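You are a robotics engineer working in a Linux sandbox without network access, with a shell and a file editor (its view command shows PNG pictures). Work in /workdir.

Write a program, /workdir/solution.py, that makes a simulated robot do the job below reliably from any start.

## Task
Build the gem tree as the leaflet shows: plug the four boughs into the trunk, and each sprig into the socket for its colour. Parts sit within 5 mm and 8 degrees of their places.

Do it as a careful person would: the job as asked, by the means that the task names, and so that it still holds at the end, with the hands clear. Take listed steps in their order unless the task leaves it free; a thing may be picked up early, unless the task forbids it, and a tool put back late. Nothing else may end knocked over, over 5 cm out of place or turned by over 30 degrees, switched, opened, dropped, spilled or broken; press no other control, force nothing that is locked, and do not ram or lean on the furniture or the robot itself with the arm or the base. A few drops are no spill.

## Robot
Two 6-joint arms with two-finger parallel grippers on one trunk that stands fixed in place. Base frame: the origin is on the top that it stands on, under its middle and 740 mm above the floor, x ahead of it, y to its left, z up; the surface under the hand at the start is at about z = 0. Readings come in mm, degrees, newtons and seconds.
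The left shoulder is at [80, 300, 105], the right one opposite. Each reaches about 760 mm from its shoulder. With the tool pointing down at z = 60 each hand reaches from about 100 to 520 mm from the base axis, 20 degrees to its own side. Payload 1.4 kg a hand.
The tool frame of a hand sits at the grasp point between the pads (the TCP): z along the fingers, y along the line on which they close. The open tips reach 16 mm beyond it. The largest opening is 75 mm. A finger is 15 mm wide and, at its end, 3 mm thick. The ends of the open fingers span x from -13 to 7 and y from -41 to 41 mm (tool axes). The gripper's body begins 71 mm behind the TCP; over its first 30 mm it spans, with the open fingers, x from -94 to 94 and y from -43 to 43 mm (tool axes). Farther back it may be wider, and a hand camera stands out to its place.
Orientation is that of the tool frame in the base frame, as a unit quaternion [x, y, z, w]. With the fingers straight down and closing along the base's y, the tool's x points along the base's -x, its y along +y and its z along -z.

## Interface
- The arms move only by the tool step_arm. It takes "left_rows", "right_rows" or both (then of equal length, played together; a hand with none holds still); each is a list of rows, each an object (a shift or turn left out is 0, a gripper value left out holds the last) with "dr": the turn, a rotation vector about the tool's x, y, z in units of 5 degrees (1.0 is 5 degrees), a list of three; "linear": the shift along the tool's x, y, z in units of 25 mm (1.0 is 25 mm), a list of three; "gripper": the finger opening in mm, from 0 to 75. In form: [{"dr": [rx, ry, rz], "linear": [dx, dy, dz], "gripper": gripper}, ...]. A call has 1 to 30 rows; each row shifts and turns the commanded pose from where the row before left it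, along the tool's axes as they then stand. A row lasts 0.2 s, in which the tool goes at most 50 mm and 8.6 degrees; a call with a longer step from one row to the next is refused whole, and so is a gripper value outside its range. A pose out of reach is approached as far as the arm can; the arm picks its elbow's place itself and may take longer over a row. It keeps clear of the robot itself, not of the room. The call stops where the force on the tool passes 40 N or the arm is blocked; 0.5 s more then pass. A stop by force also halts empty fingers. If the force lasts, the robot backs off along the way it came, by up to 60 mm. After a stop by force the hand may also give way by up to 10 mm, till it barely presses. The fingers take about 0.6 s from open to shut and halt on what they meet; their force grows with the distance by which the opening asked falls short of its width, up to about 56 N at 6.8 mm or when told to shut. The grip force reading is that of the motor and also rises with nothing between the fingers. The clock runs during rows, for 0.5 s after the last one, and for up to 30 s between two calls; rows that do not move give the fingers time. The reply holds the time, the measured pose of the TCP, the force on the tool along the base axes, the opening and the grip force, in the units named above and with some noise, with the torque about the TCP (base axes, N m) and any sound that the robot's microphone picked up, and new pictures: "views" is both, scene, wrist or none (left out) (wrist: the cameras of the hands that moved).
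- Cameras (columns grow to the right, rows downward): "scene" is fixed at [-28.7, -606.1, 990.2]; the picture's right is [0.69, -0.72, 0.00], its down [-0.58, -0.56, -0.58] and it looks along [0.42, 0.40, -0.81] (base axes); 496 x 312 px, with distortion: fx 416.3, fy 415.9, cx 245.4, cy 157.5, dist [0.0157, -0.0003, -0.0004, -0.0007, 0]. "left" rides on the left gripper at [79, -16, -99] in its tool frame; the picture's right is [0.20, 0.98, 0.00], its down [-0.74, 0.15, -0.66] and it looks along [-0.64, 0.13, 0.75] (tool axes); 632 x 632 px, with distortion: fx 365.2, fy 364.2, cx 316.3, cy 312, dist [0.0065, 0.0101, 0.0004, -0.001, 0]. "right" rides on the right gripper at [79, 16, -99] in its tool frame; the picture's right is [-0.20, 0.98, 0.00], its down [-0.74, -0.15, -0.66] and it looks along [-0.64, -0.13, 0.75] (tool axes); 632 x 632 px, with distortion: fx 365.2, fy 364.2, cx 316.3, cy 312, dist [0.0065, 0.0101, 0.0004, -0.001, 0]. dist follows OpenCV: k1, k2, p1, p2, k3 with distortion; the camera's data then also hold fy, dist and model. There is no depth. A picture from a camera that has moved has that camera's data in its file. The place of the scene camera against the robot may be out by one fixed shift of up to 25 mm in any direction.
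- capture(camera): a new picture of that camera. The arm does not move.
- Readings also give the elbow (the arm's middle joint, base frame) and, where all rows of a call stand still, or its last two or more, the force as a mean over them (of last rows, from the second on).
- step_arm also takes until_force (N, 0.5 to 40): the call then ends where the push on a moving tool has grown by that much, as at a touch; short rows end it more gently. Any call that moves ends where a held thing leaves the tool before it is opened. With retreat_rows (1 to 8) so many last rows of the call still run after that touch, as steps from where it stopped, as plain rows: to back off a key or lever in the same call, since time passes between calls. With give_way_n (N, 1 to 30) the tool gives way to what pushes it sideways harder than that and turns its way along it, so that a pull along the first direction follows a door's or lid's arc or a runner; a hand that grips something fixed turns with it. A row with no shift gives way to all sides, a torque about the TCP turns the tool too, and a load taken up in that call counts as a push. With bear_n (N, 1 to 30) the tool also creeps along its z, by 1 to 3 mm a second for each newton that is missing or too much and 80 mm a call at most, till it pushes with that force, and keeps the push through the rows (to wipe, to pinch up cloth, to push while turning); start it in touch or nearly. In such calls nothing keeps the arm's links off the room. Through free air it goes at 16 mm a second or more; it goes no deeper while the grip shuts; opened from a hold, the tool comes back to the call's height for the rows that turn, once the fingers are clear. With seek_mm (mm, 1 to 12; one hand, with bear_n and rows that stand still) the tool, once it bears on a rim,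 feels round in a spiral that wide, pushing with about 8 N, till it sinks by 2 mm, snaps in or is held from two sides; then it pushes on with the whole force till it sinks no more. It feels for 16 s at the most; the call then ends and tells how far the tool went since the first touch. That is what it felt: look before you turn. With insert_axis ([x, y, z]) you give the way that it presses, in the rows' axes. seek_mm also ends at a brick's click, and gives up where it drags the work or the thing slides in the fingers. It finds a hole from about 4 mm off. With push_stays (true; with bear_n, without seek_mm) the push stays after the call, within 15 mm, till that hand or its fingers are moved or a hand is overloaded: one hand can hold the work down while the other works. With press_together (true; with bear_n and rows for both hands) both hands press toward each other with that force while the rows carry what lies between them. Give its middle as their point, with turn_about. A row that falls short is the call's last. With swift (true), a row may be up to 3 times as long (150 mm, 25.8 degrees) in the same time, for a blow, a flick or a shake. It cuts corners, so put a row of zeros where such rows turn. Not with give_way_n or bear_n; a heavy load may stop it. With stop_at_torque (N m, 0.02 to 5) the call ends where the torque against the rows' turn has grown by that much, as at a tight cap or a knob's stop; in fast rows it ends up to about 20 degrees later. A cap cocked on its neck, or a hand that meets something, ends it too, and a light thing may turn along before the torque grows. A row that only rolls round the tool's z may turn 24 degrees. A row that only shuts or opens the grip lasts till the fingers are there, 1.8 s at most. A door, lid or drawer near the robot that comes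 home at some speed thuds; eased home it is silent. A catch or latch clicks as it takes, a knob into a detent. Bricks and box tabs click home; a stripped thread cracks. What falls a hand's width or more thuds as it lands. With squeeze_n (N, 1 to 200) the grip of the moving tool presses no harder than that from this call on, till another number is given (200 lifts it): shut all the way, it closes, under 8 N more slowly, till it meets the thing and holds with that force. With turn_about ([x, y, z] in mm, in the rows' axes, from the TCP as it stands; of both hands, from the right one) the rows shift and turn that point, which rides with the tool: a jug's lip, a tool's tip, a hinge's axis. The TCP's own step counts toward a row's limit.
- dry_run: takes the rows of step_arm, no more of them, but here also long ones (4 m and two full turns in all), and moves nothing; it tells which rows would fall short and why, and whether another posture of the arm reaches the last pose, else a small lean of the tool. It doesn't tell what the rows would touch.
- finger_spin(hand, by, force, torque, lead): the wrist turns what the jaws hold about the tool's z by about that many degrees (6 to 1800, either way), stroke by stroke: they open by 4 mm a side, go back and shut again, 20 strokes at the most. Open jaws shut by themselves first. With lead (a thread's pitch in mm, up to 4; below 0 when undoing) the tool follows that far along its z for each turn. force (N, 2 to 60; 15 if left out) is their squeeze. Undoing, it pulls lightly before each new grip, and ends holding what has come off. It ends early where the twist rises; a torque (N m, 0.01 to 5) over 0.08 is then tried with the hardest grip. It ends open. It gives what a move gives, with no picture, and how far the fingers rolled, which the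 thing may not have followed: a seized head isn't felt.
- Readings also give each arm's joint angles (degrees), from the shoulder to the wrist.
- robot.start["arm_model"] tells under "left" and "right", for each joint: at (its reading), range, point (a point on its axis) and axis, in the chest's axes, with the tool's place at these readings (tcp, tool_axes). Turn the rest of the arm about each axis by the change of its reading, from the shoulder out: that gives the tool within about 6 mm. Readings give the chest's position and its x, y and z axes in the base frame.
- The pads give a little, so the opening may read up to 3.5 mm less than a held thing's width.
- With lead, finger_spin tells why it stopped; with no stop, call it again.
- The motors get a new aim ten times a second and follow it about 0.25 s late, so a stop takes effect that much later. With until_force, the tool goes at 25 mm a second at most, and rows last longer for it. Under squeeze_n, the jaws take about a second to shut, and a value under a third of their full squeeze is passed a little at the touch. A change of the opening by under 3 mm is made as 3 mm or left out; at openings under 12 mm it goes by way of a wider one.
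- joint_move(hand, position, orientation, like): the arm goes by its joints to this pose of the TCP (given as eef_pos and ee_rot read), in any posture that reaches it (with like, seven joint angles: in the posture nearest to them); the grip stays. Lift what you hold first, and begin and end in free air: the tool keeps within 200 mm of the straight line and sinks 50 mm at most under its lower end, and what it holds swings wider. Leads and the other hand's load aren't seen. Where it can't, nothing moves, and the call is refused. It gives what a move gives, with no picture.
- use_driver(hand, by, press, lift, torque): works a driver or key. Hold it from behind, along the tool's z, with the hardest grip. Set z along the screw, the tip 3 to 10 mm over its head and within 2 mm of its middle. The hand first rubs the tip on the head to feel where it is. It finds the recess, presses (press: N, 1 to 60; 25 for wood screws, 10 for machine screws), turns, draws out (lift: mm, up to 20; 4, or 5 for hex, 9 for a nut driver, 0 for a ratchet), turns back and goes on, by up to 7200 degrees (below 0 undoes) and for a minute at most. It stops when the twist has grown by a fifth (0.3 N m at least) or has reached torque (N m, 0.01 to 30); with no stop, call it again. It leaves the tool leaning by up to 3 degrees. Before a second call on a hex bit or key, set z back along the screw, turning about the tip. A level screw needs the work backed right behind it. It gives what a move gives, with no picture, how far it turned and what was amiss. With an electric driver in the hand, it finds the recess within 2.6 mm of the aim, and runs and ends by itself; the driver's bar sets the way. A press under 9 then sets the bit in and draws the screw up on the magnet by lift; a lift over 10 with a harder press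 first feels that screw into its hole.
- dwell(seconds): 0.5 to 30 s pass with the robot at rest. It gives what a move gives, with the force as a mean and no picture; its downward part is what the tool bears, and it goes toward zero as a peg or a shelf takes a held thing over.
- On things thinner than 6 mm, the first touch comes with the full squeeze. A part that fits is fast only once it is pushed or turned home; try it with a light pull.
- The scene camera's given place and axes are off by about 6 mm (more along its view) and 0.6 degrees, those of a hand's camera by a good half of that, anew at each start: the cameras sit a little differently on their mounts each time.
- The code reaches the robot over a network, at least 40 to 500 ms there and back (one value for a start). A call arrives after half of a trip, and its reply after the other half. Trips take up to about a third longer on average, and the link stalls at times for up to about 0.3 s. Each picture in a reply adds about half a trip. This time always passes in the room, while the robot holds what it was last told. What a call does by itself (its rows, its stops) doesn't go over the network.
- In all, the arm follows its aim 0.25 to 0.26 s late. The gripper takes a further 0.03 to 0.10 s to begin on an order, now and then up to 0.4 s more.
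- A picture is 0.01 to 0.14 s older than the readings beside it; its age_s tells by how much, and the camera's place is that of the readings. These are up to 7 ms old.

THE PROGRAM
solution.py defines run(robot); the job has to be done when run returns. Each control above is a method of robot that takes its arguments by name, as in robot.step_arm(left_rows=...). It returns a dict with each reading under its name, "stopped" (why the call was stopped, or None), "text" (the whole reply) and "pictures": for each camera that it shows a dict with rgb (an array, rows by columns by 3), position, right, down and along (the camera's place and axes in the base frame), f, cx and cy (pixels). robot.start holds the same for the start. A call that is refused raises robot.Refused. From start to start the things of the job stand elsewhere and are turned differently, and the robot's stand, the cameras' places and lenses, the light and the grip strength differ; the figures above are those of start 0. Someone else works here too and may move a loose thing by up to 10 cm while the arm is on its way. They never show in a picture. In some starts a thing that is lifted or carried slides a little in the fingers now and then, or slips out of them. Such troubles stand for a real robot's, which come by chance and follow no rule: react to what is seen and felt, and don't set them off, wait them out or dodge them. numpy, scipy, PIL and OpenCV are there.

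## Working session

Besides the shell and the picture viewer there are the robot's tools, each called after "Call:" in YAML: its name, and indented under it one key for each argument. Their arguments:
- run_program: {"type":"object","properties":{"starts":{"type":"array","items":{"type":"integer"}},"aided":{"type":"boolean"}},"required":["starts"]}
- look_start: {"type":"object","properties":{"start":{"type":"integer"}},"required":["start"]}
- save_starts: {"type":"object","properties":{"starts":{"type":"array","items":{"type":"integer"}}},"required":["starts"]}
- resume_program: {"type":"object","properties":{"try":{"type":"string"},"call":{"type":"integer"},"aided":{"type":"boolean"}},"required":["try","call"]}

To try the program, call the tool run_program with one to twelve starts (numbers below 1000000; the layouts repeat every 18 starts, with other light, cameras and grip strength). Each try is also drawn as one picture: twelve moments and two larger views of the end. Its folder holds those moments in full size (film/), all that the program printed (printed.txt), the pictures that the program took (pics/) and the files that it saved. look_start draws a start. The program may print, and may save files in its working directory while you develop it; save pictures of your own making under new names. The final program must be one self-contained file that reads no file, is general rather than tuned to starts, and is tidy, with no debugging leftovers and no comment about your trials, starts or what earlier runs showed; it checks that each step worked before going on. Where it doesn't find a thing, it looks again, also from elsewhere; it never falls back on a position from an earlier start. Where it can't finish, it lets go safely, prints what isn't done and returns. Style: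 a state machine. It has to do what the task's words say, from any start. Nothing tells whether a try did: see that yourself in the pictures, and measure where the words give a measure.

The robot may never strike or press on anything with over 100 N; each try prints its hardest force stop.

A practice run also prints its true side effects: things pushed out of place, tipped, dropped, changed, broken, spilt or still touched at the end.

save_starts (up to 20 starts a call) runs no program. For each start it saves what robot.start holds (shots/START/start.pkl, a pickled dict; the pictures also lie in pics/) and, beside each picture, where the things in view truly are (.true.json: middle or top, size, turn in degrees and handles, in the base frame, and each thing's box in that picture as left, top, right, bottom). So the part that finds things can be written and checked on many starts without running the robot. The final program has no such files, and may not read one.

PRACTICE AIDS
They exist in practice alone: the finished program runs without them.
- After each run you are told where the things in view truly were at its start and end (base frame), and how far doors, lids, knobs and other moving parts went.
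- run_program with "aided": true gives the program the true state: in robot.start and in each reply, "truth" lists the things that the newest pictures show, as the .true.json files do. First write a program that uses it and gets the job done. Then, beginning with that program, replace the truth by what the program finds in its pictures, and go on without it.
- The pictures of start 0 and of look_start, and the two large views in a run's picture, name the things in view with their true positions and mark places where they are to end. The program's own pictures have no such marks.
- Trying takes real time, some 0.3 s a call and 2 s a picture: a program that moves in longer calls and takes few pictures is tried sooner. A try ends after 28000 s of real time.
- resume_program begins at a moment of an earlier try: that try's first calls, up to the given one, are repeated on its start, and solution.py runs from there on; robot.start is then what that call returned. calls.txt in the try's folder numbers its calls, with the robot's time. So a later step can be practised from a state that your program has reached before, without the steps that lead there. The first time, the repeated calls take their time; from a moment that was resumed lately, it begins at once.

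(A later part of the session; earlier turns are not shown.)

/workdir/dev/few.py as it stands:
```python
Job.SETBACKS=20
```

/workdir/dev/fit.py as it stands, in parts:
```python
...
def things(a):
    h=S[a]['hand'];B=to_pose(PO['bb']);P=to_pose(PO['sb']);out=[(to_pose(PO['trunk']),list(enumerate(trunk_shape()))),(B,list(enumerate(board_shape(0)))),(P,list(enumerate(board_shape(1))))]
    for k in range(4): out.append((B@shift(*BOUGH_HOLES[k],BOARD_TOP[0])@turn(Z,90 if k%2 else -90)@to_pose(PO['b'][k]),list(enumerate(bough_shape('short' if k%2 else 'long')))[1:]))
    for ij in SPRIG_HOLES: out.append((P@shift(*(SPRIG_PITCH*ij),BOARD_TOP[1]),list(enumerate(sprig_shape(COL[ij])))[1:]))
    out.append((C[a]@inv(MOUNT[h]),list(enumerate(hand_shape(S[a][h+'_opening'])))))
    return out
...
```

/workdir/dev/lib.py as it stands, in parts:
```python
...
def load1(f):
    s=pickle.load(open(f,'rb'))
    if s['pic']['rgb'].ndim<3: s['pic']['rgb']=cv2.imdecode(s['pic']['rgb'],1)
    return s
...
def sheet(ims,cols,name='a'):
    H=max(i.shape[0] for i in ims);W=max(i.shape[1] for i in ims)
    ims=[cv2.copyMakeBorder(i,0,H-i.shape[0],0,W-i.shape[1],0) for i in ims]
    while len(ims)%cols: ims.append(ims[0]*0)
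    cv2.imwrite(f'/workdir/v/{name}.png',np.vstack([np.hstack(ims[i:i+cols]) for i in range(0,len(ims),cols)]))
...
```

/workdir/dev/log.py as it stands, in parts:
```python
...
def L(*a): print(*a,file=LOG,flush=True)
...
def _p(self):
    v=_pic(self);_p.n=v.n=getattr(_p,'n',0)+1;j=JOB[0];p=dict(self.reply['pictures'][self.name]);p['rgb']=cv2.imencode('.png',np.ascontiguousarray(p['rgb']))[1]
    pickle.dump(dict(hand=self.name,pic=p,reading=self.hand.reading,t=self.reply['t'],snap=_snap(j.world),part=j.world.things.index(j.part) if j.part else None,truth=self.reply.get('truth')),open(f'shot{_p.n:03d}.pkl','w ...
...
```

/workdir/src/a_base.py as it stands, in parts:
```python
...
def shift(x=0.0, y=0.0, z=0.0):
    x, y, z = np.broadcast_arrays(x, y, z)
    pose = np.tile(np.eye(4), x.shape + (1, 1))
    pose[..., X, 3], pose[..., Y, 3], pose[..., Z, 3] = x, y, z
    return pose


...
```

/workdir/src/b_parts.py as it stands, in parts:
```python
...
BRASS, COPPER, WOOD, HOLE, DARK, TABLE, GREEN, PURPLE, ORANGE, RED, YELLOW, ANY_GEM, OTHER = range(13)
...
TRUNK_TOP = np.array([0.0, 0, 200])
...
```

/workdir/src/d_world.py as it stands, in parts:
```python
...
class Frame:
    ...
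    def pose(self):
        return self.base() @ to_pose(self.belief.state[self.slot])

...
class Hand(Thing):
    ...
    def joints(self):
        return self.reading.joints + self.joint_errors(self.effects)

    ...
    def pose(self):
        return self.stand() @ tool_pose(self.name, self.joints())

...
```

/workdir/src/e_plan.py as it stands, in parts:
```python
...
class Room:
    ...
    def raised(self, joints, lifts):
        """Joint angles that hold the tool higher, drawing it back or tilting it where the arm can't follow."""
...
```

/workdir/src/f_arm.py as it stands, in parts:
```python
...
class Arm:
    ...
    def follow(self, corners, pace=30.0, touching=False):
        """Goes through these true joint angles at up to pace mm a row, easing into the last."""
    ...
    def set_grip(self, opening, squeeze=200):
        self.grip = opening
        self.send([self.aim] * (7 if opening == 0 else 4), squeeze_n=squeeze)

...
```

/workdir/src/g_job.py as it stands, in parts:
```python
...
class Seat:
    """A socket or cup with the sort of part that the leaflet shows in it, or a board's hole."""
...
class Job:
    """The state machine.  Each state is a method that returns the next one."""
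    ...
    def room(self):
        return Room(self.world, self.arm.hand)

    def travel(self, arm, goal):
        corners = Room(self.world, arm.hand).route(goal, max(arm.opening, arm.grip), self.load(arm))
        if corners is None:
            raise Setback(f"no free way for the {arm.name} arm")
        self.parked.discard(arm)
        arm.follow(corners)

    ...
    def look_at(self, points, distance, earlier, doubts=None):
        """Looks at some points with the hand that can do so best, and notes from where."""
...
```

```bash
cd /workdir && python3 dev/sum.py 18 | cut -c1-330
```

```text
018_start56
 <survey> <study_trunk>
72 r long [ 51.7 -32.6  38.1] 36° open9.6 h14r:0.79 [15 MOVED trunk 4] a a p17r[-0.4 -0.2 -20. ] REL[-0.1 -0.2 -19.8]
150 r long [101.3  -0.4  29. ] 24° open9.6 h23r:0.37 a e25r[0.6 0.6 -1. ] stir [ 0.6 0.6 -0.5] -> [ 4.1 -2.1 -6.2] p26r[2. -2.7 -21.5] p27r[0.5 -3. -20.9] !!the long bough didn't go home!! h28r:0.48 h29l:0.22 a a p32r[0.5 -1. -20.4] p33l[-0.3 -0.6 -19.6] REL[-0.7 -0.3 -19.9]
237 r short [ 36.  -31.2  39.5] 36° open9.6 h40r:0.25 h41l:0.14 a a a a p46r[-0.2 0.3 -19.7] p47l[-0.1 0.3 -19.8] REL[-0.4 0.2 -19.9]
318 r short [38.8 32.7 39.7] 30° open10.0 h53r:0.24 a e55r[0.3 0.2 -2. ] stir [ 0.3 0.2 -1.5] -> [ 1.2 1.4 -5.9] p56r[0.4 0.4 -19.5] REL[-0.1 -0.1 -19.8]
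325 l green  36° open40.6 [61 MOVED trunk 9] [62 MOVED trunk 8] h62l:0.72 a p64l[0.7 0.8 -15.1] REL[0.1 -0.1 -15.9]
388 r green  24° open40.6 h70r:0.64 a p72r[0.6 -0.5 -14.7] REL[-0.1 0.1 -15.9]
492 r green  30° open40.2 h78r:0.65 a p80r[0.3 -1.1 -15. ] REL[0.2 0.1 -16. ]
445 l green  30° open40.6 h86l:0.68 a p88l[0.5 1.2 -14.8] REL[0.1 -0.2 -15.9]
598 l purple  36° open40.4 h94l:0.70 a p96l[0.5 0.6 -15.4] REL[-0.1 0.1 -16. ]
551 r purple  36° open40.4 h102r:0.68 a e104r[-0.4 0.4 -0.5] stir [-0.4 0.4 0.3] -> [ 1.6 -2.1 -3.5] p105r[1.2 -0.2 -14.8] REL[-0.3 0.1 -15.9]
652 l orange  48° open40.4 h111l:0.72 a e113l[0.5 -0.5 -0.5] stir [ 0.5 -0.5 0.3] -> [-5.3 1.8 -8. ] p114l[-1.1 0.2 -15.4] REL[0.1 -0.1 -15.9]
719 r orange  36° open40.6 h120r:0.67 a p122r[-0.3 -0.9 -14.9] REL[-0. 0.1 -15.9]
783 l orange  36° open40.4 h128l:0.70 a p130l[0.6 -0.3 -15.3] REL[-0.1 -0. -15.9]
886 l orange  36° open41.2 h136l:0.70 a p138l[0.9 -0.1 -15.3] REL[-0.1 0. -16. ]
840 r red  38° open41.6 [144 MOVED trunk 4] h144r:0.63 a a e147r[-0.4 0.1 -1.8] stir [-0.4 0.1 -1. ] -> [-2.4 -3.9 -8.9] p148r[-1. -0.1 -15.3] REL[0.2 0.2 -15.9]
940 l red  36° open41.2 h154l:0.70 a a e157l[0.4 0.5 -2.6] stir [ 0.4 0.5 -1.8] -> [ 1.5 0.3 -7.3] p158l[0.6 -0. -15.4] REL[-0.1 0.2 -15.9]
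1074 l yellow  42° open40.2 h164l:0.69 a e166l[-0.8 -0.2 -2. ] stir [-0.8 -0.2 -1.2] -> [ 0.1 0.7 -5.3] p167l[-0.2 0.1 -16.2] REL[0. -0. -16.] <finish>
018_start57
 <survey> <study_trunk>
70 r long [ 53.8 -33.6  38.7] 18° open9.5 h14r:0.28 a a p17r[-0.1 -0.5 -19.4] REL[-0.3 0.1 -19.9]
SPARE 123 r long [ 54.6 -31.8  39.1] 0° open10.0 h23r:0.36 a p25r[0.6 -0.3 -20.7] REL[-1.1 -0.2 -20.1]
60 l long [54.9 33.2 38.5] 24° open9.5 h31l:0.35 a p33l[-0.3 -0.4 -19.9] REL[-0.3 -0.3 -19.8]
184 r short [ 36.1 -31.2  39.7] 30° open9.5 h40r:0.27 h41l:0.15 a a e44r[0. 0.5 -2.5] e45l[-0.1 0.5 -2.3] stir [-0.1 0.4 -1.8] -> [ 0.2 0.6 -6.7] p46r[-0.2 0.4 -17.2] p47l[0.1 0.4 -17.2] p48r[-0.2 0.3 -19.6] p49l[0.1 0.4 -19.7] REL[-0.2 0.1 -19.8]
323 r short [38.7 32.6 39.9] 24° open9.8 h55r:0.26 a e57r[-0.1 -0.1 -0.7] stir [-0.1 -0.1 -0.2] -> [ 2. 2. -2.8] p58r[0.8 1.3 -19. ] REL[-0.3 0. -19.8]
331 l green  30° open40.8 h64l:0.73 a p66l[-0.1 -0.6 -15.2] REL[0.2 -0.2 -16. ]
396 r green  30° open40.5 h72r:0.73 a p74r[0.3 -0.9 -14.9] REL[-0.1 0. -16. ]
454 l green  24° open40.2 h80l:0.74 a p82l[0.1 1. -14.6] REL[-0.1 0. -16. ]
557 l green  24° open40.5 h88l:0.69 a p90l[0.6 1. -14.5] REL[-0.1 -0.1 -15.9]
511 r purple  36° open40.5 h96r:0.78 a p98r[0.8 -0. -14.9] REL[-0. 0.2 -16. ]
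609 l purple  42° open40.2 h104l:0.73 a e106l[0.1 -0.3 -2.9] stir [ 0.1 -0.3 -2.1] -> [ 0.8 3.9 -6.7] p107l[0.6 0. -15.4] REL[-0.1 -0. -15.9]
720 l orange  42° open40.5 h113l:0.72 a p115l[-0.3 0.2 -15.7] REL[0.1 -0.1 -15.9]
670 r orange  36° open40.8 h121r:0.72 a p123r[0. -0. -15.7] REL[0.2 0.2 -15.9]
780 l orange  30° open41.2 h129l:0.69 a p131l[0.4 -0.1 -14.9] REL[-0.1 0.2 -15.9]
892 l orange  30° open40.2 h137l:0.69 a p139l[0.5 -0.9 -14.9] REL[-0. 0.2 -15.9]
843 r red  38° open41.0 h145r:0.67 a a e148r[-0.9 -0.4 -3.5] stir [-0.9 -0.4 -2.7] -> [ -2.5 -3.5 -10.6] p149r[-0.7 -0.1 -14.1] REL[0. 0.2 -16. ]
945 l red  36° open41.0 h155l:0.70 a e157l[1.2 -0.4 -4. ] stir [ 1.2 -0.4 -3.2] -> [ 1.4 -2.5 -8.1] p158l[1.1 -0.6 -15. ] REL[-0.1 0.3 -16. ]
1069 l yellow  36° open40.5 h164l:0.69 a p166l[0.3 1. -15.4] REL[-0. 0.1 -16. ] <finish>
018_start58
 <survey> <study_trunk>
78 r long [100.9  -0.6  29.3] 12° open10.1 [12r all0.51] [12 MOVED long bough 14] !!the long bough jams in the board of boughs!!
109 r long [101.3  -0.4  29. ] 24° open10.1 h17r:0.49 a a [20 MOVED long bough 26] p20r[-0.6 0.3 -2.4] [21 MOVED long bough 17] p21r[2. 0.3 -6.3] !!the long bough didn't go home!! h22r:0.83 h23l:0.41 a a p26r[1.2 0.9 -20.2] p27l[0.2 1. -20.5] REL[-0.6 0.1 -20. ]
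SPARE 210 r long [99.3  0.2 29.8] 18° open10.1 h33r:0.23 [34 MOVED trunk 4] a p35r[-0.9 -0.1 -19.6] REL[-0.7 -0.1 -19.8]
222 l long [54.9 33.2 38.5] 24° open9.8 h41l:0.38 a p43l[0.3 -0.2 -19.8] REL[-0.5 -0.2 -19.7]
298 r short [ 36.  -31.   39.5] 36° open9.6 h50r:0.29 h51l:0.15 a a e54r[0.8 -0.6 -1.4] e55l[0.7 -0.6 -1.3] stir [ 0.7 -0.6 -0.8] -> [ 0.3 -0.6 -4.8] p56r[-0.2 0. -19.3] p57l[-0.2 0. -19.4] REL[-0.1 -0. -19.8]
459 r short [38.7 32.6 39.9] 24° open10.1 h63r:0.25 a e65r[-0.6 -0.5 -0.6] stir [-0.6 -0.5 -0.1] -> [ 1.5 2.1 -4.8] p66r[0.3 0.8 -19. ] REL[-0.2 -0.2 -19.8]
467 l green  30° open40.6 h72l:0.73 a p74l[-0.4 -0.1 -15. ] REL[0.1 0.1 -15.9]
546 r green  30° open40.6 h80r:0.72 a p82r[0.3 -0.9 -14.8] REL[-0.1 0. -16. ]
621 l green  30° open40.8 h88l:0.75 a e90l[-0.2 -1.8 0.9] stir [-0.1 -1.8 1.7] -> [ 1.1 2.8 -0.9] p91l[0.4 1.1 -14.9] REL[0. -0.1 -16. ]
758 l green  24° open40.3 h97l:0.68 a p99l[0.4 0.7 -15.1] REL[-0.1 -0.1 -15.9]
813 l purple  42° open40.3 h105l:0.76 a e107l[0.4 -0. -3.5] stir [ 0.4 -0. -2.7] -> [ 2.4 3.6 -8.3] p108l[0.4 0.3 -15.5] REL[-0.2 -0.1 -15.9]
691 r purple  36° open40.6 h114r:0.71 a p116r[0.6 -0. -15. ] REL[-0.1 0.2 -15.9]
887 l orange  42° open40.6 h122l:0.74 a a p125l[-0.1 -0.1 -15.6] REL[0.1 0. -16. ]
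963 r orange  36° open40.3 h131r:0.70 a p133r[-0.2 -0.7 -15.4] REL[0. 0.2 -15.9]
1034 l orange  30° open41.0 h139l:0.68 a a p142l[1. -0.6 -14.7] REL[0. 0.1 -16. ]
1165 l orange  30° open40.6 h148l:0.71 a p150l[0.8 -0.5 -15.4] REL[0. 0.2 -15.9]
1106 r red  42° open41.0 h156r:0.75 a a p159r[-0.3 -0.4 -15.5] REL[0.2 -0. -16. ]
1233 l red  36° open41.0 h165l:0.72 a p167l[1.4 -0.4 -15.1] REL[-0.1 0.2 -15.9]
1377 l yellow  36° open40.6 h173l:0.68 a p175l[0.4 0.7 -15.9] REL[-0.1 -0. -15.9] <finish>
018_start62
 <survey> <study_trunk>
73 r long [ 53.8 -33.6  38.7] 18° open9.8 h14r:0.26 a a p17r[-0.2 -0. -19.6] REL[-0.4 0. -19.8]
SPARE 130 r long [99.5  0.  29.8] 24° open9.4 [22 MOVED long bough 8] !!the long bough can't be plugged in as it is held!! <put_back> h25r:0.22 h26l:0.19 a a p29r[-0.8 -0. -19.5] p30l[-1.1 -0. -19.8] REL[-1.5 0.1 -19.9]
SPARE 242 r long [ 53.7 -33.2  39. ] 6° open9.6 h36r:0.25 a a p39r[-0.8 -0.2 -19.8] REL[-0.9 0.3 -19.8]
307 r long [52.  32.5 38.5] 24° open9.8 h46r:0.26 h47l:0.18 a a p50r[-0.5 -0.4 -19.9] p51l[-0.7 -0.3 -19.7] REL[-0.4 -0.2 -19.7]
374 r short [36.  31.  39.5] 36° open9.4 h57r:0.29 a p59r[0.8 -0.1 -20.1] REL[-0.1 0.2 -19.8]
434 r short [39.2 32.4 39.7] 30° open9.4 h65r:0.27 a p67r[0.2 0.3 -19.9] REL[-0.5 0.1 -19.8]
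381 l green  36° open40.5 h73l:0.71 a a a p77l[-0.9 0.3 -15.3] REL[0.1 -0.1 -16. ]
563 l green  36° open40.6 h83l:0.73 a p85l[-1. 0. -14.9] REL[0.1 -0. -15.9]
620 l green  24° open40.5 h91l:0.73 a a e94l[-1.3 -0.2 1.3] stir [-1.2 -0.2 2.1] -> [ 1.9 0.4 -1.1] p95l[1.8 0.2 -13.9] p96l[2. 0.1 -14. ] !!the green sprig didn't go home!! h97l:1.77 h98r:0.37 a a p101l[0.1 -0.1 -15.9] p102r[-0.2 0.1 -16.2] REL[-0. -0.1 -16. ]
709 l green  24° open40.5 h108l:0.71 a p110l[0.3 0.5 -15.2] REL[0.2 0.1 -16. ]
717 r purple  36° open40.6 h116r:0.73 a a p119r[0.7 -0.5 -15.8] REL[-0. 0. -16.]
770 l purple  30° open40.3 h125l:0.71 a p127l[1. 0.2 -15.4] REL[-0.2 0.1 -15.9]
885 l orange  36° open40.5 h133l:0.70 a p135l[-0.1 0.4 -15.4] REL[0.3 0. -15.9]
938 l orange  36° open40.5 h141l:0.79 a p143l[0.1 -1. -14.9] REL[-0. 0.1 -15.9]
988 l orange  30° open41.1 h149l:0.71 a p151l[-0.7 1.3 -14.7] REL[0.1 -0.1 -15.9]
1038 l orange  30° open41.1 h157l:0.73 a p159l[-0. -0.4 -15.5] REL[0.2 0.2 -15.9]
1086 l red  32° open41.6 h165l:0.77 a a p168l[-0.4 0.7 -14.9] REL[0.2 0. -16. ]
837 r red  42° open40.3 h174r:0.71 a e176r[-0.1 0.1 -1.7] stir [-0.1 0.1 -0.9] -> [ 0.8 0.3 -5.6] p177r[0.7 0. -16.3] REL[-0.1 -0. -15.9]
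1151 l yellow  36° open40.6 h183l:0.70 a a p186l[0.4 0.2 -15.4] REL[0. 0.3 -16.1] <finish>
018_start66
 <survey> <study_trunk>
70 r long [ 55.1 -33.1  38.3] 30° open9.7 h14r:0.37 a p16r[-0.3 0. -19.6] REL[-0.6 0.2 -19.9]
SPARE 120 r long [99.5  0.  29.8] 24° open9.9 h22r:0.25 a [24 MOVED long bough 25] p24r[-0.6 0.2 -1.1] [25 MOVED long bough 29] p25r[-0.8 0.7 -0. ] !!the long bough didn't go home!! h26r:0.39 h27l:0.30 a a p30r[0.2 0.1 -19.7] [31l all0.68] p31l[0.2 0.1 -19.9] REL[-0.5 -0.1 -19.7]
206 l long [54.9 33.2 38.5] 24° open9.5 h37l:0.34 a e39l[-0.9 -0.7 -1.6] stir [-0.9 -0.7 -1.1] -> [ 1.1 -0.2 -4.7] p40l[-0.1 0.2 -19.4] REL[-0.5 0. -19.6]
220 r short [ 36.  -31.   39.5] 36° open9.3 h46r:0.31 a p48r[-0.1 0.1 -19.7] REL[-0.2 -0. -20. ]
329 r short [38.7 32.6 39.9] 24° open9.8 h54r:0.27 a e56r[-0. 0.3 -2. ] stir [-0. 0.3 -1.5] -> [ 0.6 1.2 -5. ] p57r[0.3 0.5 -19.8] REL[-0.6 -0.2 -19.7]
383 r green  24° open40.7 h63r:0.69 a p65r[0.3 -0.7 -14.7] REL[-0.1 0.1 -15.9]
278 l green  30° open40.5 h71l:0.70 a a e74l[1. 1.7 0.7] stir [1. 1.7 1.5] -> [-3.3 -3.6 -5.1] p75l[-0.5 -1.1 -14.7] REL[0.1 0.1 -15.9]
495 l green  24° open40.6 h81l:0.67 a a p84l[0.4 1. -14.9] REL[-0.1 -0.1 -15.9]
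552 l green  24° open40.6 h90l:0.67 a p92l[0.5 1.2 -14.6] REL[0.1 -0.2 -15.9]
437 r purple  36° open41.2 h98r:0.75 a p100r[0.6 0.1 -15.3] REL[0.1 0.3 -16. ]
603 l purple  36° open40.7 h106l:0.67 a p108l[0.7 -0. -15.2] REL[-0.2 -0.1 -15.9]
706 l orange  42° open40.8 h114l:0.67 a p116l[-0.6 0.7 -15.6] REL[0.2 0. -15.9]
754 l orange  42° open40.3 h122l:0.70 a e124l[-0.2 0.8 -2.4] stir [-0.2 0.8 -1.6] -> [-5.3 4.2 -8.6] p125l[-0.5 0.9 -15.6] REL[0.2 0. -15.9]
813 l orange  30° open40.7 h131l:0.65 a p133l[1.2 -1. -14.5] p134l[1.2 -1.1 -14.6] !!the orange sprig didn't go home!! h135l:1.58 [136 MOVED orange sprig 5] h136r:0.28 a a p139l[-0.4 -0.2 -15.6] p140r[-0.4 -0.2 -15.6] REL[0. -0.1 -16. ]
891 l orange  30° open41.2 h146l:0.66 a p148l[0.9 -1.2 -15. ] REL[-0. 0.1 -15.9]
942 l red  48° open40.4 h154l:1.01 h155r:0.65 a a a a p160l[0.1 -0.2 -15.9] p161r[0.1 -0.2 -15.9] REL[-0. -0. -16.]
1005 l red  36° open40.7 h167l:0.65 a p169l[0.9 0. -15.4] REL[-0.2 0.2 -15.9]
1057 l yellow  36° open40.6 h175l:0.66 a a p178l[0.1 0.5 -15.4] REL[-0. -0.1 -15.9] <finish>
```

View /workdir/runs/018_start58/film.png

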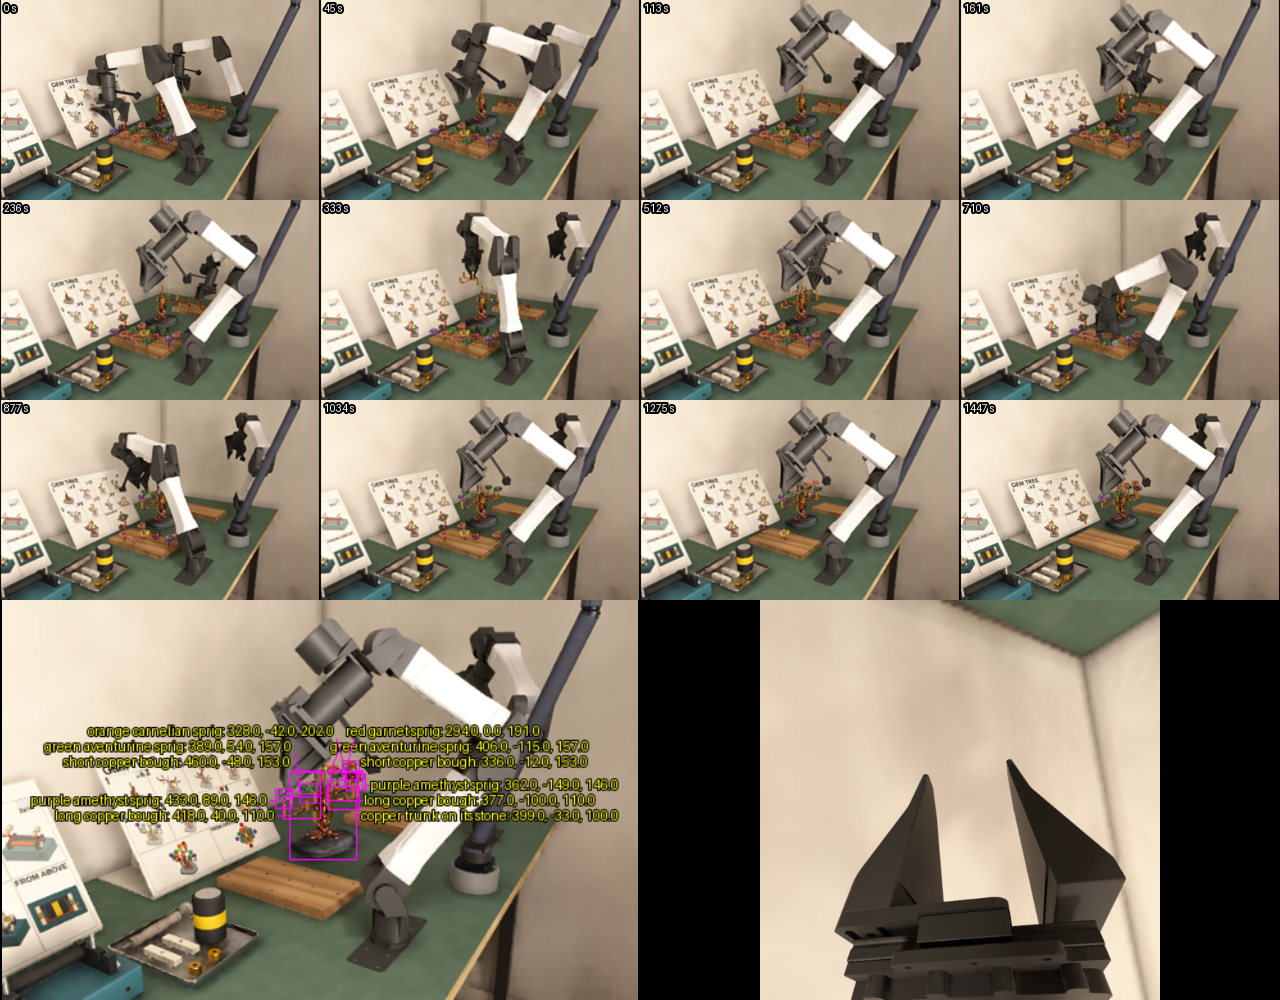

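```bash
cd /workdir && sed -n '/^reach t=78/,/^release/p' runs/018_start58/log.txt | cut -c1-220 | head -70; cat dev/show.py; cat dev/lib.py | head -80
```

```text
reach t=78 real=80 right open 74.9 long bough grip [100.9  -0.6  29.3] tilt 12 
   pic 10r all 0.92/680 part 0.96/182 off [-14.9   1.  -56.5  -0.2   0.5   0.7]
grasp t=86 real=85 right open 25.4
     slide miss [-2.4  0.7 -0.9] F [ 1.2 -0.1  0.9]
     slide miss [-0.2  1.  -0.4] F [0.2 0.2 1.3]
   pic 11r all 0.94/610 part 0.94/198 off [-0.5  0.8 -4.8  0.   0.3  0.5]
     slide miss [-0.1  0.4 -0.2] F [-0.2  0.4  0.8]
lift t=98 real=92 right open 10.1
     slide miss [-1.6 -1.8  3.1] F [ 0.4  0.2 -6.5]
   pic 12r all 0.51/688 MOVED long bough 14 part 0.79/192 holder 0.00/2 tip [ 214.6 -150.4  -79.5] rot [-3.  -2.1  8.7] slid [ 1.   0.3  0.3  0.6 -7.2 -0.3] doubt 0.74
     slide miss [-1.6  2.3 -1.2] F [-0.5 -0.7  2.9]
  SETBACK the long bough jams in the board of boughs
recover t=104 real=101 right open 10.1
     slide miss [-0.4  0.4 -0.6] F [-0.6 -0.6 -0.5]
choose t=109 real=103 right open 19.2
reach t=109 real=105 right open 19.2 long bough grip [101.3  -0.4  29. ] tilt 24 
   pic 13r all 0.94/659 part 0.94/178 off [-23.8  -1.  -49.7   1.3  -0.2   0.8]
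grasp t=114 real=108 right open 25.2
     slide miss [ 0.2 -0.3  0.1] F [ 0.4 -0.3  0.7]
     slide miss [ 0.2  0.7 -0. ] F [ 0.5 -0.2 -0.4]
   pic 14r all 0.88/553 part 0.89/150 off [-1.7  0.8 -4.4  0.3 -0.   0.2]
     slide miss [-0.5  0.5 -1. ] F [-0.9 -0.4  0.7]
lift t=125 real=115 right open 10.1
     slide miss [ 0.5 -0.4 -0.6] F [-0.2  0.4 -2.1]
   pic 15r all 0.93/614 part 0.92/149 holder 0.00/0 tip [ 214.8 -148.6  -66.6] rot [-1.1  2.3  9.2] slid [-0.4  0.3  1.4 -0.  -1.1 -1.1] doubt 0.71
bring t=132 real=121 right open 9.4
   pic 16r all 0.88/344 part 0.86/149 holder 0.90/149 tip [ 22.    6.5 127.2] rot [ 4.3  2.6 -0.1] slid [-0.6  0.2  1.7 -0.2 -1.2 -0.9] doubt 0.54
hover t=137 real=127 right open 9.4
   pic 17r all 0.89/275 part 0.87/142 holder 0.89/80 tip [ 1.9  2.1 20.8] rot [-0.2 -0.4 -0.1] slid [-0.8  0.3  1.9 -0.1 -1.2 -0.9] doubt 0.49
align t=142 real=131 right open 9.4
     slide miss [0.  0.9 1.3] F [0.8 0.4 0.8]
     slide miss [-0.4  1.3  2.1] F [1.1 0.8 0. ]
     slide miss [-0.4  0.3  0.9] F [-0.2 -0.7 -2. ]
   pic 18r all 0.86/243 part 0.83/124 holder 0.89/62 tip [1.1 0.9 2.1] rot [-0.  -0.2 -0. ] slid [-1.   0.3  2.1 -0.2 -1.2 -1. ] doubt 0.49
     slide miss [-0.3  1.4  0.6] F [ 0.1 -1.  -0.6]
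     slide miss [-0.   0.9  0.7] F [ 0.3  0.5 -1.2]
     slide miss [0.1 0.9 0.8] F [ 1.2  0.2 -0.4]
     slide miss [-0.6  1.2  0.9] F [-0.5 -0.8 -1.6]
     slide miss [-0.1  0.9  0.4] F [ 1.6  0.  -0.4]
     slide miss [-0.6  1.2  0.2] F [-0.6  0.3 -0.4]
   pic 19r all 0.89/247 part 0.86/128 holder 0.94/62 tip [0.9 0.3 3.5] rot [ 0.1 -0.1  0.3] slid [-1.1  0.3  2.2 -0.1 -1.2 -1. ] doubt 0.49
enter t=157 real=145 right open 9.4
     slide miss [ 1.4  1.3 -3.2] F [ 0.1 -1.4  2.3]
push_home t=159 real=146 right open 9.4
     slide miss [ 4.6  3.3 -1.8] F [-0.4 -1.   1.8]
     slide miss [ 6.3  4.4 -0.7] F [-0.8 -2.1  2. ]
   pic 20r all 0.84/197 MOVED long bough 26 part 0.86/101 holder 0.75/39 tip [-0.6  0.3 -2.4] rot [ 1.1 11.  -2.5] slid [-1.6  0.4  2.5 -0.7 11.  -3.5] doubt 1.09
     slide miss [ 2.3  4.5 -4.6] F [-1.8 -2.5  0.5]
   pic 21r all 0.89/207 MOVED long bough 17 part 0.82/98 holder 0.92/23 tip [ 2.   0.3 -6.3] rot [ 1.2  7.5 -0.8] slid [-2.9  0.2  4.8 -0.8 18.8 -4.7] doubt 0.95
  SETBACK the long bough didn't go home
recover t=170 real=160 right open 9.4
     slide miss [0.3 0.3 0.5] F [-1.4 -0.5 -1.3]
hover t=175 real=164 right open 9.4
   pic 22r all 0.87/241 part 0.89/96 holder 0.75/47 tip [-5.   4.  27.1] rot [ 1.1  1.4 -0.2] slid [-2.9  0.3  4.9 -0.7 18.7 -4.8] doubt 0.83
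   pic 23l all 0.89/593 part 0.74/86 holder 0.94/250 tip [-7.5  4.1 27.6] rot [1.4 2.5 0. ] slid [-2.2  0.3  3.1 -0.8 19.8 -4.5] doubt 0.41
align t=179 real=176 right open 9.4
     slide miss [ 0.1  0.2 -0.6] F [-0.3  0.5  0.5]
   pic 24r all 0.87/237 part 0.80/100 holder 0.88/24 tip [ 0.5 -0.1  4.2] rot [ 0.4 -0.1 -0. ] slid [-2.3  0.2  3.3 -1.2 19.8 -4.5] doubt 0.52
   pic 25l all 0.88/593 part 0.72/104 holder 0.95/233 tip [ 0.1 -0.2  4.2] rot [0.3 0.1 0.1] slid [-2.2  0.2  2.9 -1.1 20.  -4.4] doubt 0.36
enter t=191 real=183 right open 9.4
     slide miss [ 0.1  0.5 -0.3] F [0.3 0.3 0.1]
push_home t=196 real=185 right open 9.4
     slide miss [-0.1  0.4 -1.1] F [ 1.   1.  -0.1]
     slide miss [ 0.1  1.  -2.2] F [-0.1  1.5  1.5]
   pic 26r all 0.87/223 part 0.81/98 holder 0.44/8 tip [  1.2   0.9 -20.2] rot [ 0.3 -0.  -0.6] slid [-2.5  0.1  4.2 -1.5 20.  -5.1] doubt 0.65
   pic 27l all 0.87/596 part 0.71/106 holder 0.95/241 tip [  0.2   1.  -20.5] rot [ 0.3  0.4 -0.5] slid [-2.2  0.1  3.2 -1.4 20.4 -5. ] doubt 0.40
release t=200 real=194 right open 9.4
from lib import *
r=sys.argv[1];ims=[];crop=None;size=500;after=True;raw=False
for a in sys.argv[2:]:
    if a=='z': crop=(200,130,260);continue
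    if a=='f': crop=None;continue
    if a=='b': after=not after;continue
    if a=='raw': raw=not raw;continue
    if a[0]=='s': size=int(a[1:]);continue
    W,v,p,s=moment(r,int(a),after);sk=Matcher(v,W.things).draw()
    if raw: sk.pixels=sk.pixels[:0]
    ims.append(draw(sk,crop,size,a,4))
sheet(ims,min(len(ims),1600//size))
import glob,pickle,sys,time
for _f in sorted(glob.glob('/workdir/src/[a-z]_*.py')): exec(compile(open(_f).read(),_f,'exec'),globals())
np.set_printoptions(precision=2,suppress=True,linewidth=170)
def load1(f):
    s=pickle.load(open(f,'rb'))
    if s['pic']['rgb'].ndim<3: s['pic']['rgb']=cv2.imdecode(s['pic']['rgb'],1)
    return s
def load(d): return [load1(f) for f in sorted(glob.glob(d+'/shot*.pkl'))]
def rundir(r): return glob.glob(f'/workdir/runs/{int(str(r).split(":")[0]):03d}_start'+(str(r).split(":")[1] if ':' in str(r) else '*'))[0]
def unsnap(sn):
    W=World();W.belief.restore(sn['belief'])
    for t,(p,a,pl,so) in zip(W.things,sn['things']):
        t.parent=None if p is None else W.table if p=='table' else W.hands[p] if isinstance(p,str) else W.things[p];t.anchor,t.plugged,t.sort=a,pl,so
        if so in GEMS: t.shape[-1].material=so
    for n,h in W.hands.items(): h.read(sn['readings'][n]);h.eye.casts=list(sn['casts'][n])
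    return W
def moment(r,n,after=True):
    d=rundir(r);s=load1(f'{d}/shot{n:03d}.pkl');import os
    W=unsnap(pickle.load(open(f'{d}/after{n:03d}.pkl','rb'))['snap'] if after and os.path.exists(f'{d}/after{n:03d}.pkl') else s['snap'])
    if os.path.exists(d+'/clutter.pkl'): W.clutter=Field((-150,-1000,0),(900,800,380),12);W.clutter.distances=pickle.load(open(d+'/clutter.pkl','rb'))
    return W,mkview(s,W),(W.things[s['part']] if s['part'] is not None else None),s
def sheet(ims,cols,name='a'):
    H=max(i.shape[0] for i in ims);W=max(i.shape[1] for i in ims)
    ims=[cv2.copyMakeBorder(i,0,H-i.shape[0],0,W-i.shape[1],0) for i in ims]
    while len(ims)%cols: ims.append(ims[0]*0)
    cv2.imwrite(f'/workdir/v/{name}.png',np.vstack([np.hstack(ims[i:i+cols]) for i in range(0,len(ims),cols)]))
def draw(sk,crop=None,size=800,label='',reach=0):
    x0,y0,w=crop or (0,0,632);k=size/w
    im=cv2.warpAffine(sk.view.rgb[:,:,::-1],np.array([[-k,0,size-1+k*x0],[0,-k,size-1+k*y0]]),(size,size),flags=cv2.INTER_CUBIC)
    col=[(255,255,0)]*len(sk.pixels)
    if reach and len(sk.pixels):
        r,f=sk.find_edges(reach);col=[(0,255,0) if a and abs(b)<1 else (0,255,255) if a else (255,0,255) for a,b in zip(f,r)]
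    for p,c in zip(sk.pixels,col):
        q=size-1-k*(p-[x0,y0]);cv2.circle(im,(int(q[0]*8),int(q[1]*8)),7,c,-1,cv2.LINE_AA,3)
    cv2.putText(im,label,(5,18),0,.55,(0,255,255),1);return im
def mkview(s,W):
    v=View(s['pic'],W.hands[s['hand']].eye);v.hand=W.hands[s['hand']];v.reading=s['reading'];return v
def xyh(t): p=t.pose();return np.r_[p[:3,3],np.degrees(np.arctan2(p[1,0],p[0,0]))].round(1)
def plot(series,w=480,h=300,label=''):
    im=np.full((h,w,3),255,np.uint8);P=np.vstack([np.c_[x,y] for x,y in series]);lo,hi=P.min(0),P.max(0)+1e-9
    for (x,y),c in zip(series,[(200,0,0),(0,0,220),(0,150,0),(0,0,0)]*3):
        q=((np.c_[x,y]-lo)/(hi-lo)*[w-30,30-h]+[15,h-15]).astype(np.int32);cv2.polylines(im,[q],False,c,1,cv2.LINE_AA)
        for p in q: cv2.circle(im,tuple(int(v) for v in p),2,c,-1)
    cv2.putText(im,f'{label} x {lo[0]:.1f}..{hi[0]:.1f} y {lo[1]:.2f}..{hi[1]:.2f}',(5,12),0,.45,(0,0,0));return im
```

```bash
cd /workdir && cat dev/ed.py build.sh && cat > dev/drop1.py <<'EOF'


_i2=Job.__init__
def _i3(self,robot):
    _i2(self,robot);w=self.world
    self.steps=[[Seat(w.trunk,shift(*TRUNK_TOP),c)] for c in (GREEN,ORANGE,PURPLE,RED,GREEN,ORANGE,YELLOW)]+[[self.steps[0][0]],[self.steps[1][0]],[self.steps[1][1]]]
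    self.seats=sum(self.steps,[]);self.rs=np.random.default_rng(int(abs(robot.start['left_eef_pos'][0])*10))
Job.__init__=_i3
def _bring(self):
    arm=self.arm;h=self.rs.choice([0,20,60,120]);p=arm.hand.pose()
    if h: arm.follow([self.room().raised(arm.hand.joints(),h)])
    if h>50:
        j=arm.hand.joints();j[0]+=self.rs.uniform(-25,0);self.travel(arm,j)
    at=self.part.pose()[:3,3]
    arm.grip=self.way.approach+8
    try: arm.set_grip(arm.grip)
    except Setback as e: L('stop',e)
    L('DROP',self.part.name,self.world.things.index(self.part),h,at,'pic',_p.n);self.part.parent=None;arm.weight=0;self.target.failures=99
    arm.follow([self.room().raised(arm.hand.joints(),50)])
    earlier=[]
    for d in (230,230,300): self.look_at(np.array([[at[0]+x,at[1]+y,30] for x,y in ((0,0),(50,0),(-50,0),(0,50),(0,-50))]),d,earlier)
    return self.choose
Job.bring=_bring
EOF
./build.sh dev/log.py dev/few.py dev/drop1.py
```

```text
def edit(p,*pairs):
    p='/workdir/'+p;s=open(p).read()
    for a,b in pairs:
        if isinstance(a,tuple):
            i=s.index(a[0]);j=s.index(a[1],i) if a[1] else len(s);s=s[:i]+b+s[j:]
        else:
            assert s.count(a)==1,(p,a,s.count(a));s=s.replace(a,b)
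    open(p,'w').write(s)
#!/bin/sh
# build.sh [dev files...]
cd /workdir; cat src/[a-z]_*.py "$@" > solution.py; python3 -m py_compile solution.py && wc -l solution.py
1944 solution.py
```

Call:
run_program:
  starts: [0,1,5,25]

```text
start 0: the program ran to its end; ended at 605 s after 242 calls; force stops 0; side effects: none; picture: runs/019_start0/film.png
truly, at the start (base frame, mm): copper trunk on its stone middle [401.0, -200.0, 100.0], turned -106.0 degrees; long copper bough middle [362.0, -435.0, 36.0], turned -97.0 degrees; long copper bough middle [525.0, -455.0, 36.0], turned -97.0 degrees; short copper bough middle [443.0, -447.0, 37.0], turned 83.0 degrees; short copper bough middle [606.0, -467.0, 37.0], turned 83.0 degrees; yellow citrine sprig middle [246.0, 62.0, 36.0], turned -102.0 degrees; purple amethyst sprig middle [126.0, 87.0, 36.0], turned -102.0 degrees; green aventurine sprig middle [305.0, 50.0, 36.0], turned -102.0 degrees; green aventurine sprig middle [174.0, 16.0, 36.0], turned -102.0 degrees; purple amethyst sprig middle [377.0, 96.0, 36.0], turned -102.0 degrees; green aventurine sprig middle [198.0, 134.0, 36.0], turned -102.0 degrees; green aventurine sprig middle [233.0, 4.0, 36.0], turned -102.0 degrees; red garnet sprig middle [365.0, 37.0, 36.0], turned -102.0 degrees; orange carnelian sprig middle [114.0, 29.0, 36.0], turned -102.0 degrees; orange carnelian sprig middle [318.0, 109.0, 36.0], turned -102.0 degrees; red garnet sprig middle [186.0, 75.0, 36.0], turned -102.0 degrees
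truly, at the end (base frame, mm): copper trunk on its stone middle [401.0, -200.0, 100.0], turned -106.0 degrees; long copper bough middle [371.0, -441.0, 39.0], turned -106.0 degrees; long copper bough middle [525.0, -455.0, 36.0], turned -97.0 degrees; short copper bough middle [454.0, -441.0, 38.0], turned 96.0 degrees; short copper bough middle [606.0, -464.0, 45.0], turned 83.0 degrees; yellow citrine sprig middle [245.0, 79.0, 52.0], turned 100.0 degrees; green aventurine sprig middle [305.0, 50.0, 36.0], turned -100.0 degrees; green aventurine sprig middle [136.0, -384.0, 21.0], turned -133.0 degrees; purple amethyst sprig middle [377.0, 96.0, 36.0], turned -102.0 degrees; green aventurine sprig middle [198.0, 134.0, 36.0], turned -102.0 degrees; green aventurine sprig middle [233.0, 3.0, 36.0], turned -108.0 degrees; red garnet sprig middle [365.0, 38.0, 36.0], turned -102.0 degrees; orange carnelian sprig middle [-7.0, -106.0, 14.0], turned 152.0 degrees; orange carnelian sprig middle [318.0, 109.0, 36.0], turned -102.0 degrees; red garnet sprig middle [347.0, 13.0, 42.0], turned -92.0 degrees; orange carnelian sprig middle [258.0, 121.0, 36.0], turned -101.0 degrees
Not done: green sprig, orange sprig, purple sprig, red sprig, green sprig, orange sprig, yellow sprig, long bough, short bough, short bough

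start 1: the program ran to its end; ended at 1529 s after 633 calls; force stops 0; side effects: none; picture: runs/019_start1/film.png
truly, at the start (base frame, mm): copper trunk on its stone middle [358.0, -223.0, 100.0], turned -127.0 degrees; long copper bough middle [402.0, -503.0, 36.0], turned -108.0 degrees; short copper bough middle [324.0, -479.0, 37.0], turned 72.0 degrees; short copper bough middle [479.0, -530.0, 37.0], turned 72.0 degrees; yellow citrine sprig middle [263.0, 38.0, 36.0], turned -63.0 degrees; purple amethyst sprig middle [155.0, -18.0, 36.0], turned -63.0 degrees; green aventurine sprig middle [318.0, 65.0, 36.0], turned -63.0 degrees; green aventurine sprig middle [236.0, -43.0, 36.0], turned -63.0 degrees; purple amethyst sprig middle [345.0, 147.0, 36.0], turned -63.0 degrees; green aventurine sprig middle [182.0, 64.0, 36.0], turned -63.0 degrees; green aventurine sprig middle [290.0, -16.0, 36.0], turned -63.0 degrees; orange carnelian sprig middle [182.0, -71.0, 36.0], turned -63.0 degrees; orange carnelian sprig middle [290.0, 119.0, 36.0], turned -63.0 degrees; red garnet sprig middle [209.0, 10.0, 36.0], turned -63.0 degrees; orange carnelian sprig middle [236.0, 91.0, 36.0], turned -63.0 degrees; orange carnelian sprig middle [345.0, 12.0, 36.0], turned -63.0 degrees
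truly, at the end (base frame, mm): copper trunk on its stone middle [358.0, -223.0, 100.0], turned -127.0 degrees; long copper bough middle [243.0, -453.0, 42.0], turned -113.0 degrees; long copper bough middle [402.0, -503.0, 36.0], turned -109.0 degrees; short copper bough middle [304.0, -497.0, 34.0], turned 78.0 degrees; short copper bough middle [489.0, -545.0, 36.0], turned 102.0 degrees; yellow citrine sprig middle [263.0, 38.0, 36.0], turned -70.0 degrees; green aventurine sprig middle [318.0, 65.0, 36.0], turned -63.0 degrees; purple amethyst sprig middle [345.0, 147.0, 36.0], turned -63.0 degrees; green aventurine sprig middle [290.0, -16.0, 36.0], turned -63.0 degrees; red garnet sprig middle [372.0, 93.0, 36.0], turned -63.0 degrees; orange carnelian sprig middle [290.0, 119.0, 36.0], turned -63.0 degrees; red garnet sprig middle [116.0, -50.0, 21.0], turned -146.0 degrees; orange carnelian sprig middle [236.0, 91.0, 36.0], turned -63.0 degrees; orange carnelian sprig middle [345.0, 12.0, 36.0], turned -62.0 degrees; thumb nut middle [279.0, 355.0, 10.0], turned -90.0 degrees; thumb nut middle [279.0, 310.0, 10.0], turned -90.0 degrees
grasp: the fingers aren't at the short bough
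grasp: the fingers aren't at the short bough
grasp: the fingers aren't at the short bough
lift: the short bough jams in the board of boughs
reach: the board of boughs isn't where it was
grasp: the fingers didn't take the short bough
reach: the board of boughs isn't where it was
reach: the board of boughs isn't where it was
reach: the board of boughs isn't where it was
reach: the board of boughs isn't where it was
reach: the board of boughs isn't where it was
grasp: the fingers didn't take the short bough
reach: the board of boughs isn't where it was
reach: the board of boughs isn't where it was
reach: the board of boughs isn't where it was
reach: the board of boughs isn't where it was
reach: the board of boughs isn't where it was
reach: the board of boughs isn't where it was
reach: the board of boughs isn't where it was
reach: the board of boughs isn't where it was
Not done: green sprig, orange sprig, purple sprig, red sprig, green sprig, orange sprig, yellow sprig, long bough, short bough, short bough

start 5: the program ran to its end; ended at 553 s after 238 calls; force stops 0; side effects: none; picture: runs/019_start5/film.png
truly, at the start (base frame, mm): copper trunk on its stone middle [352.0, -345.0, 100.0], turned -77.0 degrees; long copper bough middle [331.0, -576.0, 36.0], turned -85.0 degrees; long copper bough middle [494.0, -561.0, 36.0], turned -85.0 degrees; short copper bough middle [413.0, -571.0, 37.0], turned 95.0 degrees; short copper bough middle [576.0, -556.0, 37.0], turned 95.0 degrees; yellow citrine sprig middle [235.0, -64.0, 36.0], turned -68.0 degrees; purple amethyst sprig middle [122.0, -110.0, 36.0], turned -68.0 degrees; green aventurine sprig middle [291.0, -41.0, 36.0], turned -68.0 degrees; green aventurine sprig middle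 [201.0, -143.0, 36.0], turned -68.0 degrees; purple amethyst sprig middle [325.0, 38.0, 36.0], turned -68.0 degrees; green aventurine sprig middle [156.0, -32.0, 36.0], turned -68.0 degrees; green aventurine sprig middle [258.0, -120.0, 36.0], turned -68.0 degrees; red garnet sprig middle [348.0, -18.0, 36.0], turned -68.0 degrees; orange carnelian sprig middle [145.0, -166.0, 36.0], turned -68.0 degrees; orange carnelian sprig middle [269.0, 14.0, 36.0], turned -68.0 degrees; red garnet sprig middle [178.0, -87.0, 36.0], turned -68.0 degrees
truly, at the end (base frame, mm): copper trunk on its stone middle [352.0, -345.0, 100.0], turned -77.0 degrees; long copper bough middle [264.0, -655.0, 29.0], turned -113.0 degrees; long copper bough middle [494.0, -561.0, 36.0], turned -85.0 degrees; short copper bough middle [413.0, -571.0, 37.0], turned 95.0 degrees; short copper bough middle [408.0, -723.0, 14.0], turned -18.0 degrees; yellow citrine sprig middle [276.0, -212.0, 31.0], turned 32.0 degrees; purple amethyst sprig middle [122.0, -111.0, 36.0], turned -68.0 degrees; green aventurine sprig middle [291.0, -41.0, 36.0], turned -68.0 degrees; green aventurine sprig middle [201.0, -143.0, 36.0], turned -68.0 degrees; purple amethyst sprig middle [404.0, 52.0, 31.0], turned -109.0 degrees; green aventurine sprig middle [245.0, -225.0, 14.0], turned 73.0 degrees; red garnet sprig middle [348.0, -18.0, 36.0], turned -67.0 degrees; orange carnelian sprig middle [145.0, -166.0, 36.0], turned -68.0 degrees; orange carnelian sprig middle [269.0, 14.0, 36.0], turned -68.0 degrees; red garnet sprig middle [178.0, -87.0, 36.0], turned -68.0 degrees; orange carnelian sprig middle [200.0, -5.0, 44.0], turned -72.0 degrees
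Not done: green sprig, orange sprig, purple sprig, red sprig, green sprig, orange sprig, yellow sprig, long bough, short bough, short bough

start 25: the program ran to its end; ended at 613 s after 226 calls; force stops 0; side effects: none; picture: runs/019_start25/film.png
truly, at the start (base frame, mm): copper trunk on its stone middle [331.0, -38.0, 100.0], turned -108.0 degrees; long copper bough middle [260.0, -319.0, 36.0], turned -79.0 degrees; long copper bough middle [421.0, -287.0, 36.0], turned -79.0 degrees; short copper bough middle [341.0, -305.0, 37.0], turned 101.0 degrees; short copper bough middle [502.0, -273.0, 37.0], turned 101.0 degrees; yellow citrine sprig middle [361.0, 197.0, 36.0], turned -90.0 degrees; purple amethyst sprig middle [239.0, 198.0, 36.0], turned -90.0 degrees; green aventurine sprig middle [422.0, 196.0, 36.0], turned -90.0 degrees; green aventurine sprig middle [300.0, 137.0, 36.0], turned -90.0 degrees; purple amethyst sprig middle [484.0, 256.0, 36.0], turned -90.0 degrees; green aventurine sprig middle [301.0, 257.0, 36.0], turned -90.0 degrees; green aventurine sprig middle [361.0, 137.0, 36.0], turned -90.0 degrees; red garnet sprig middle [483.0, 196.0, 36.0], turned -90.0 degrees; orange carnelian sprig middle [423.0, 256.0, 36.0], turned -90.0 degrees; red garnet sprig middle [300.0, 197.0, 36.0], turned -90.0 degrees; orange carnelian sprig middle [362.0, 257.0, 36.0], turned -90.0 degrees
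truly, at the end (base frame, mm): copper trunk on its stone middle [331.0, -38.0, 100.0], turned -108.0 degrees; long copper bough middle [247.0, -362.0, 28.0], turned -102.0 degrees; long copper bough middle [421.0, -287.0, 36.0], turned -79.0 degrees; yellow citrine sprig middle [446.0, 394.0, 14.0], turned 73.0 degrees; purple amethyst sprig middle [138.0, 375.0, 21.0], turned -166.0 degrees; green aventurine sprig middle [423.0, 194.0, 36.0], turned -89.0 degrees; green aventurine sprig middle [302.0, 133.0, 36.0], turned -93.0 degrees; purple amethyst sprig middle [483.0, 255.0, 36.0], turned -89.0 degrees; green aventurine sprig middle [253.0, 343.0, 31.0], turned 168.0 degrees; green aventurine sprig middle [362.0, 134.0, 36.0], turned -89.0 degrees; red garnet sprig middle [484.0, 195.0, 36.0], turned -89.0 degrees; orange carnelian sprig middle [422.0, 254.0, 36.0], turned -89.0 degrees; red garnet sprig middle [301.0, 193.0, 36.0], turned -101.0 degrees; orange carnelian sprig middle [361.0, 253.0, 36.0], turned -89.0 degrees; orange carnelian sprig middle [423.0, 134.0, 36.0], turned -89.0 degrees; tumbler barrel middle [331.0, 463.0, 46.0], turned -41.0 degrees
_bring: the right arm stopped: stopped in row 5 (right hand): the arm was blocked; the commanded pose is now the measured one
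Not done: green sprig, orange sprig, purple sprig, red sprig, green sprig, orange sprig, yellow sprig, long bough, short bough, short bough
```

```bash
cd /workdir/dev && grep -h DROP ../runs/019_start*/log.txt && cat > dr.py <<'EOF'
from lib import *
import re
ims=[]
for st in sys.argv[1:]:
    for l in open(f'/workdir/runs/019_start{st}/log.txt'):
        if l.startswith('DROP'):
            n=int(l.split()[-1])+1
            try: s=load1(f'/workdir/runs/019_start{st}/shot{n:03d}.pkl')
            except: continue
            im=s['pic']['rgb'][::-1,::-1,::-1][120:600,60:570].copy();im=cv2.resize(im,(400,376));cv2.putText(im,f'{st}:{n} '+' '.join(l.split()[1:3])+' '+l.split()[4],(5,18),0,.6,(0,255,255),2);ims.append(im)
sheet(ims,5)
EOF
python3 dr.py 0 5
```

```text
DROP green sprig 17 120 [236.4 -10.7 164.7] pic 12
DROP orange sprig 11 20 [299.4  -6.8  64.8] pic 18
DROP purple sprig 18 0 [131.7  87.7  44.7] pic 24
DROP red sprig 16 60 [317.4   7.7 109. ] pic 30
DROP green sprig 14 0 [238.4   3.   47.3] pic 36
DROP orange sprig 19 60 [172.9  17.2 106. ] pic 42
DROP yellow sprig 13 120 [303.5  32.6 163.7] pic 48
DROP long bough 3 20 [ 374.2 -381.3   73. ] pic 54
DROP short bough 4 20 [ 446.9 -483.8   70.6] pic 60
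DROP short bough 6 0 [ 610.7 -504.3   45.9] pic 66
DROP green sprig 17 20 [232.7 -43.2  62.3] pic 12
DROP orange sprig 19 120 [ 230.6 -106.8  166.6] pic 18
DROP purple sprig 18 20 [154.7 -12.   66.2] pic 24
DROP red sprig 16 60 [240.5  -6.4 102.3] pic 30
DROP green sprig 15 20 [181.5  68.3  60.9] pic 36
DROP orange sprig 11 20 [342.8  10.8  63.4] pic 42
DROP yellow sprig 13 20 [261.7  38.6  65. ] pic 48
DROP long bough 3 0 [ 251.1 -400.9   52.7] pic 54
DROP short bough 4 60 [ 246.4 -558.2  111.5] pic 60
DROP green sprig 17 0 [291.6 142.4  45.6] pic 12
DROP orange sprig 19 120 [245.4 159.  165.8] pic 18
DROP purple sprig 18 120 [244.5 232.3 166.5] pic 24
DROP red sprig 16 20 [290.9 202.5  65.9] pic 30
DROP green sprig 15 120 [291.2 288.5 167.4] pic 36
DROP orange sprig 12 0 [351.8 264.9  45.9] pic 42
DROP yellow sprig 13 120 [368.8 290.4 166.8] pic 48
DROP long bough 3 60 [ 249.7 -318.9  109.6] pic 54
DROP short bough 4 60 [ 306.3 -455.4  113.1] pic 60
DROP short bough 6 20 [ 509.3 -302.7   75. ] pic 65
DROP green sprig 15 120 [211.8 -55.6 164.9] pic 12
DROP orange sprig 11 120 [ 372.9 -213.4  160.5] pic 18
DROP purple sprig 7 20 [323.9  35.5  64.7] pic 24
DROP red sprig 8 20 [347.7 -17.6  64.1] pic 30
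DROP green sprig 14 60 [ 303.4 -188.8  105.3] pic 36
DROP orange sprig 12 20 [214.1  -6.8  66.3] pic 42
DROP yellow sprig 13 120 [ 310.2 -147.9  164.7] pic 48
DROP long bough 3 120 [ 323.6 -622.2  178.8] pic 54
DROP short bough 4 20 [ 415.  -612.5   73.2] pic 60
DROP short bough 6 120 [ 402.4 -774.1  167. ] pic 66
```

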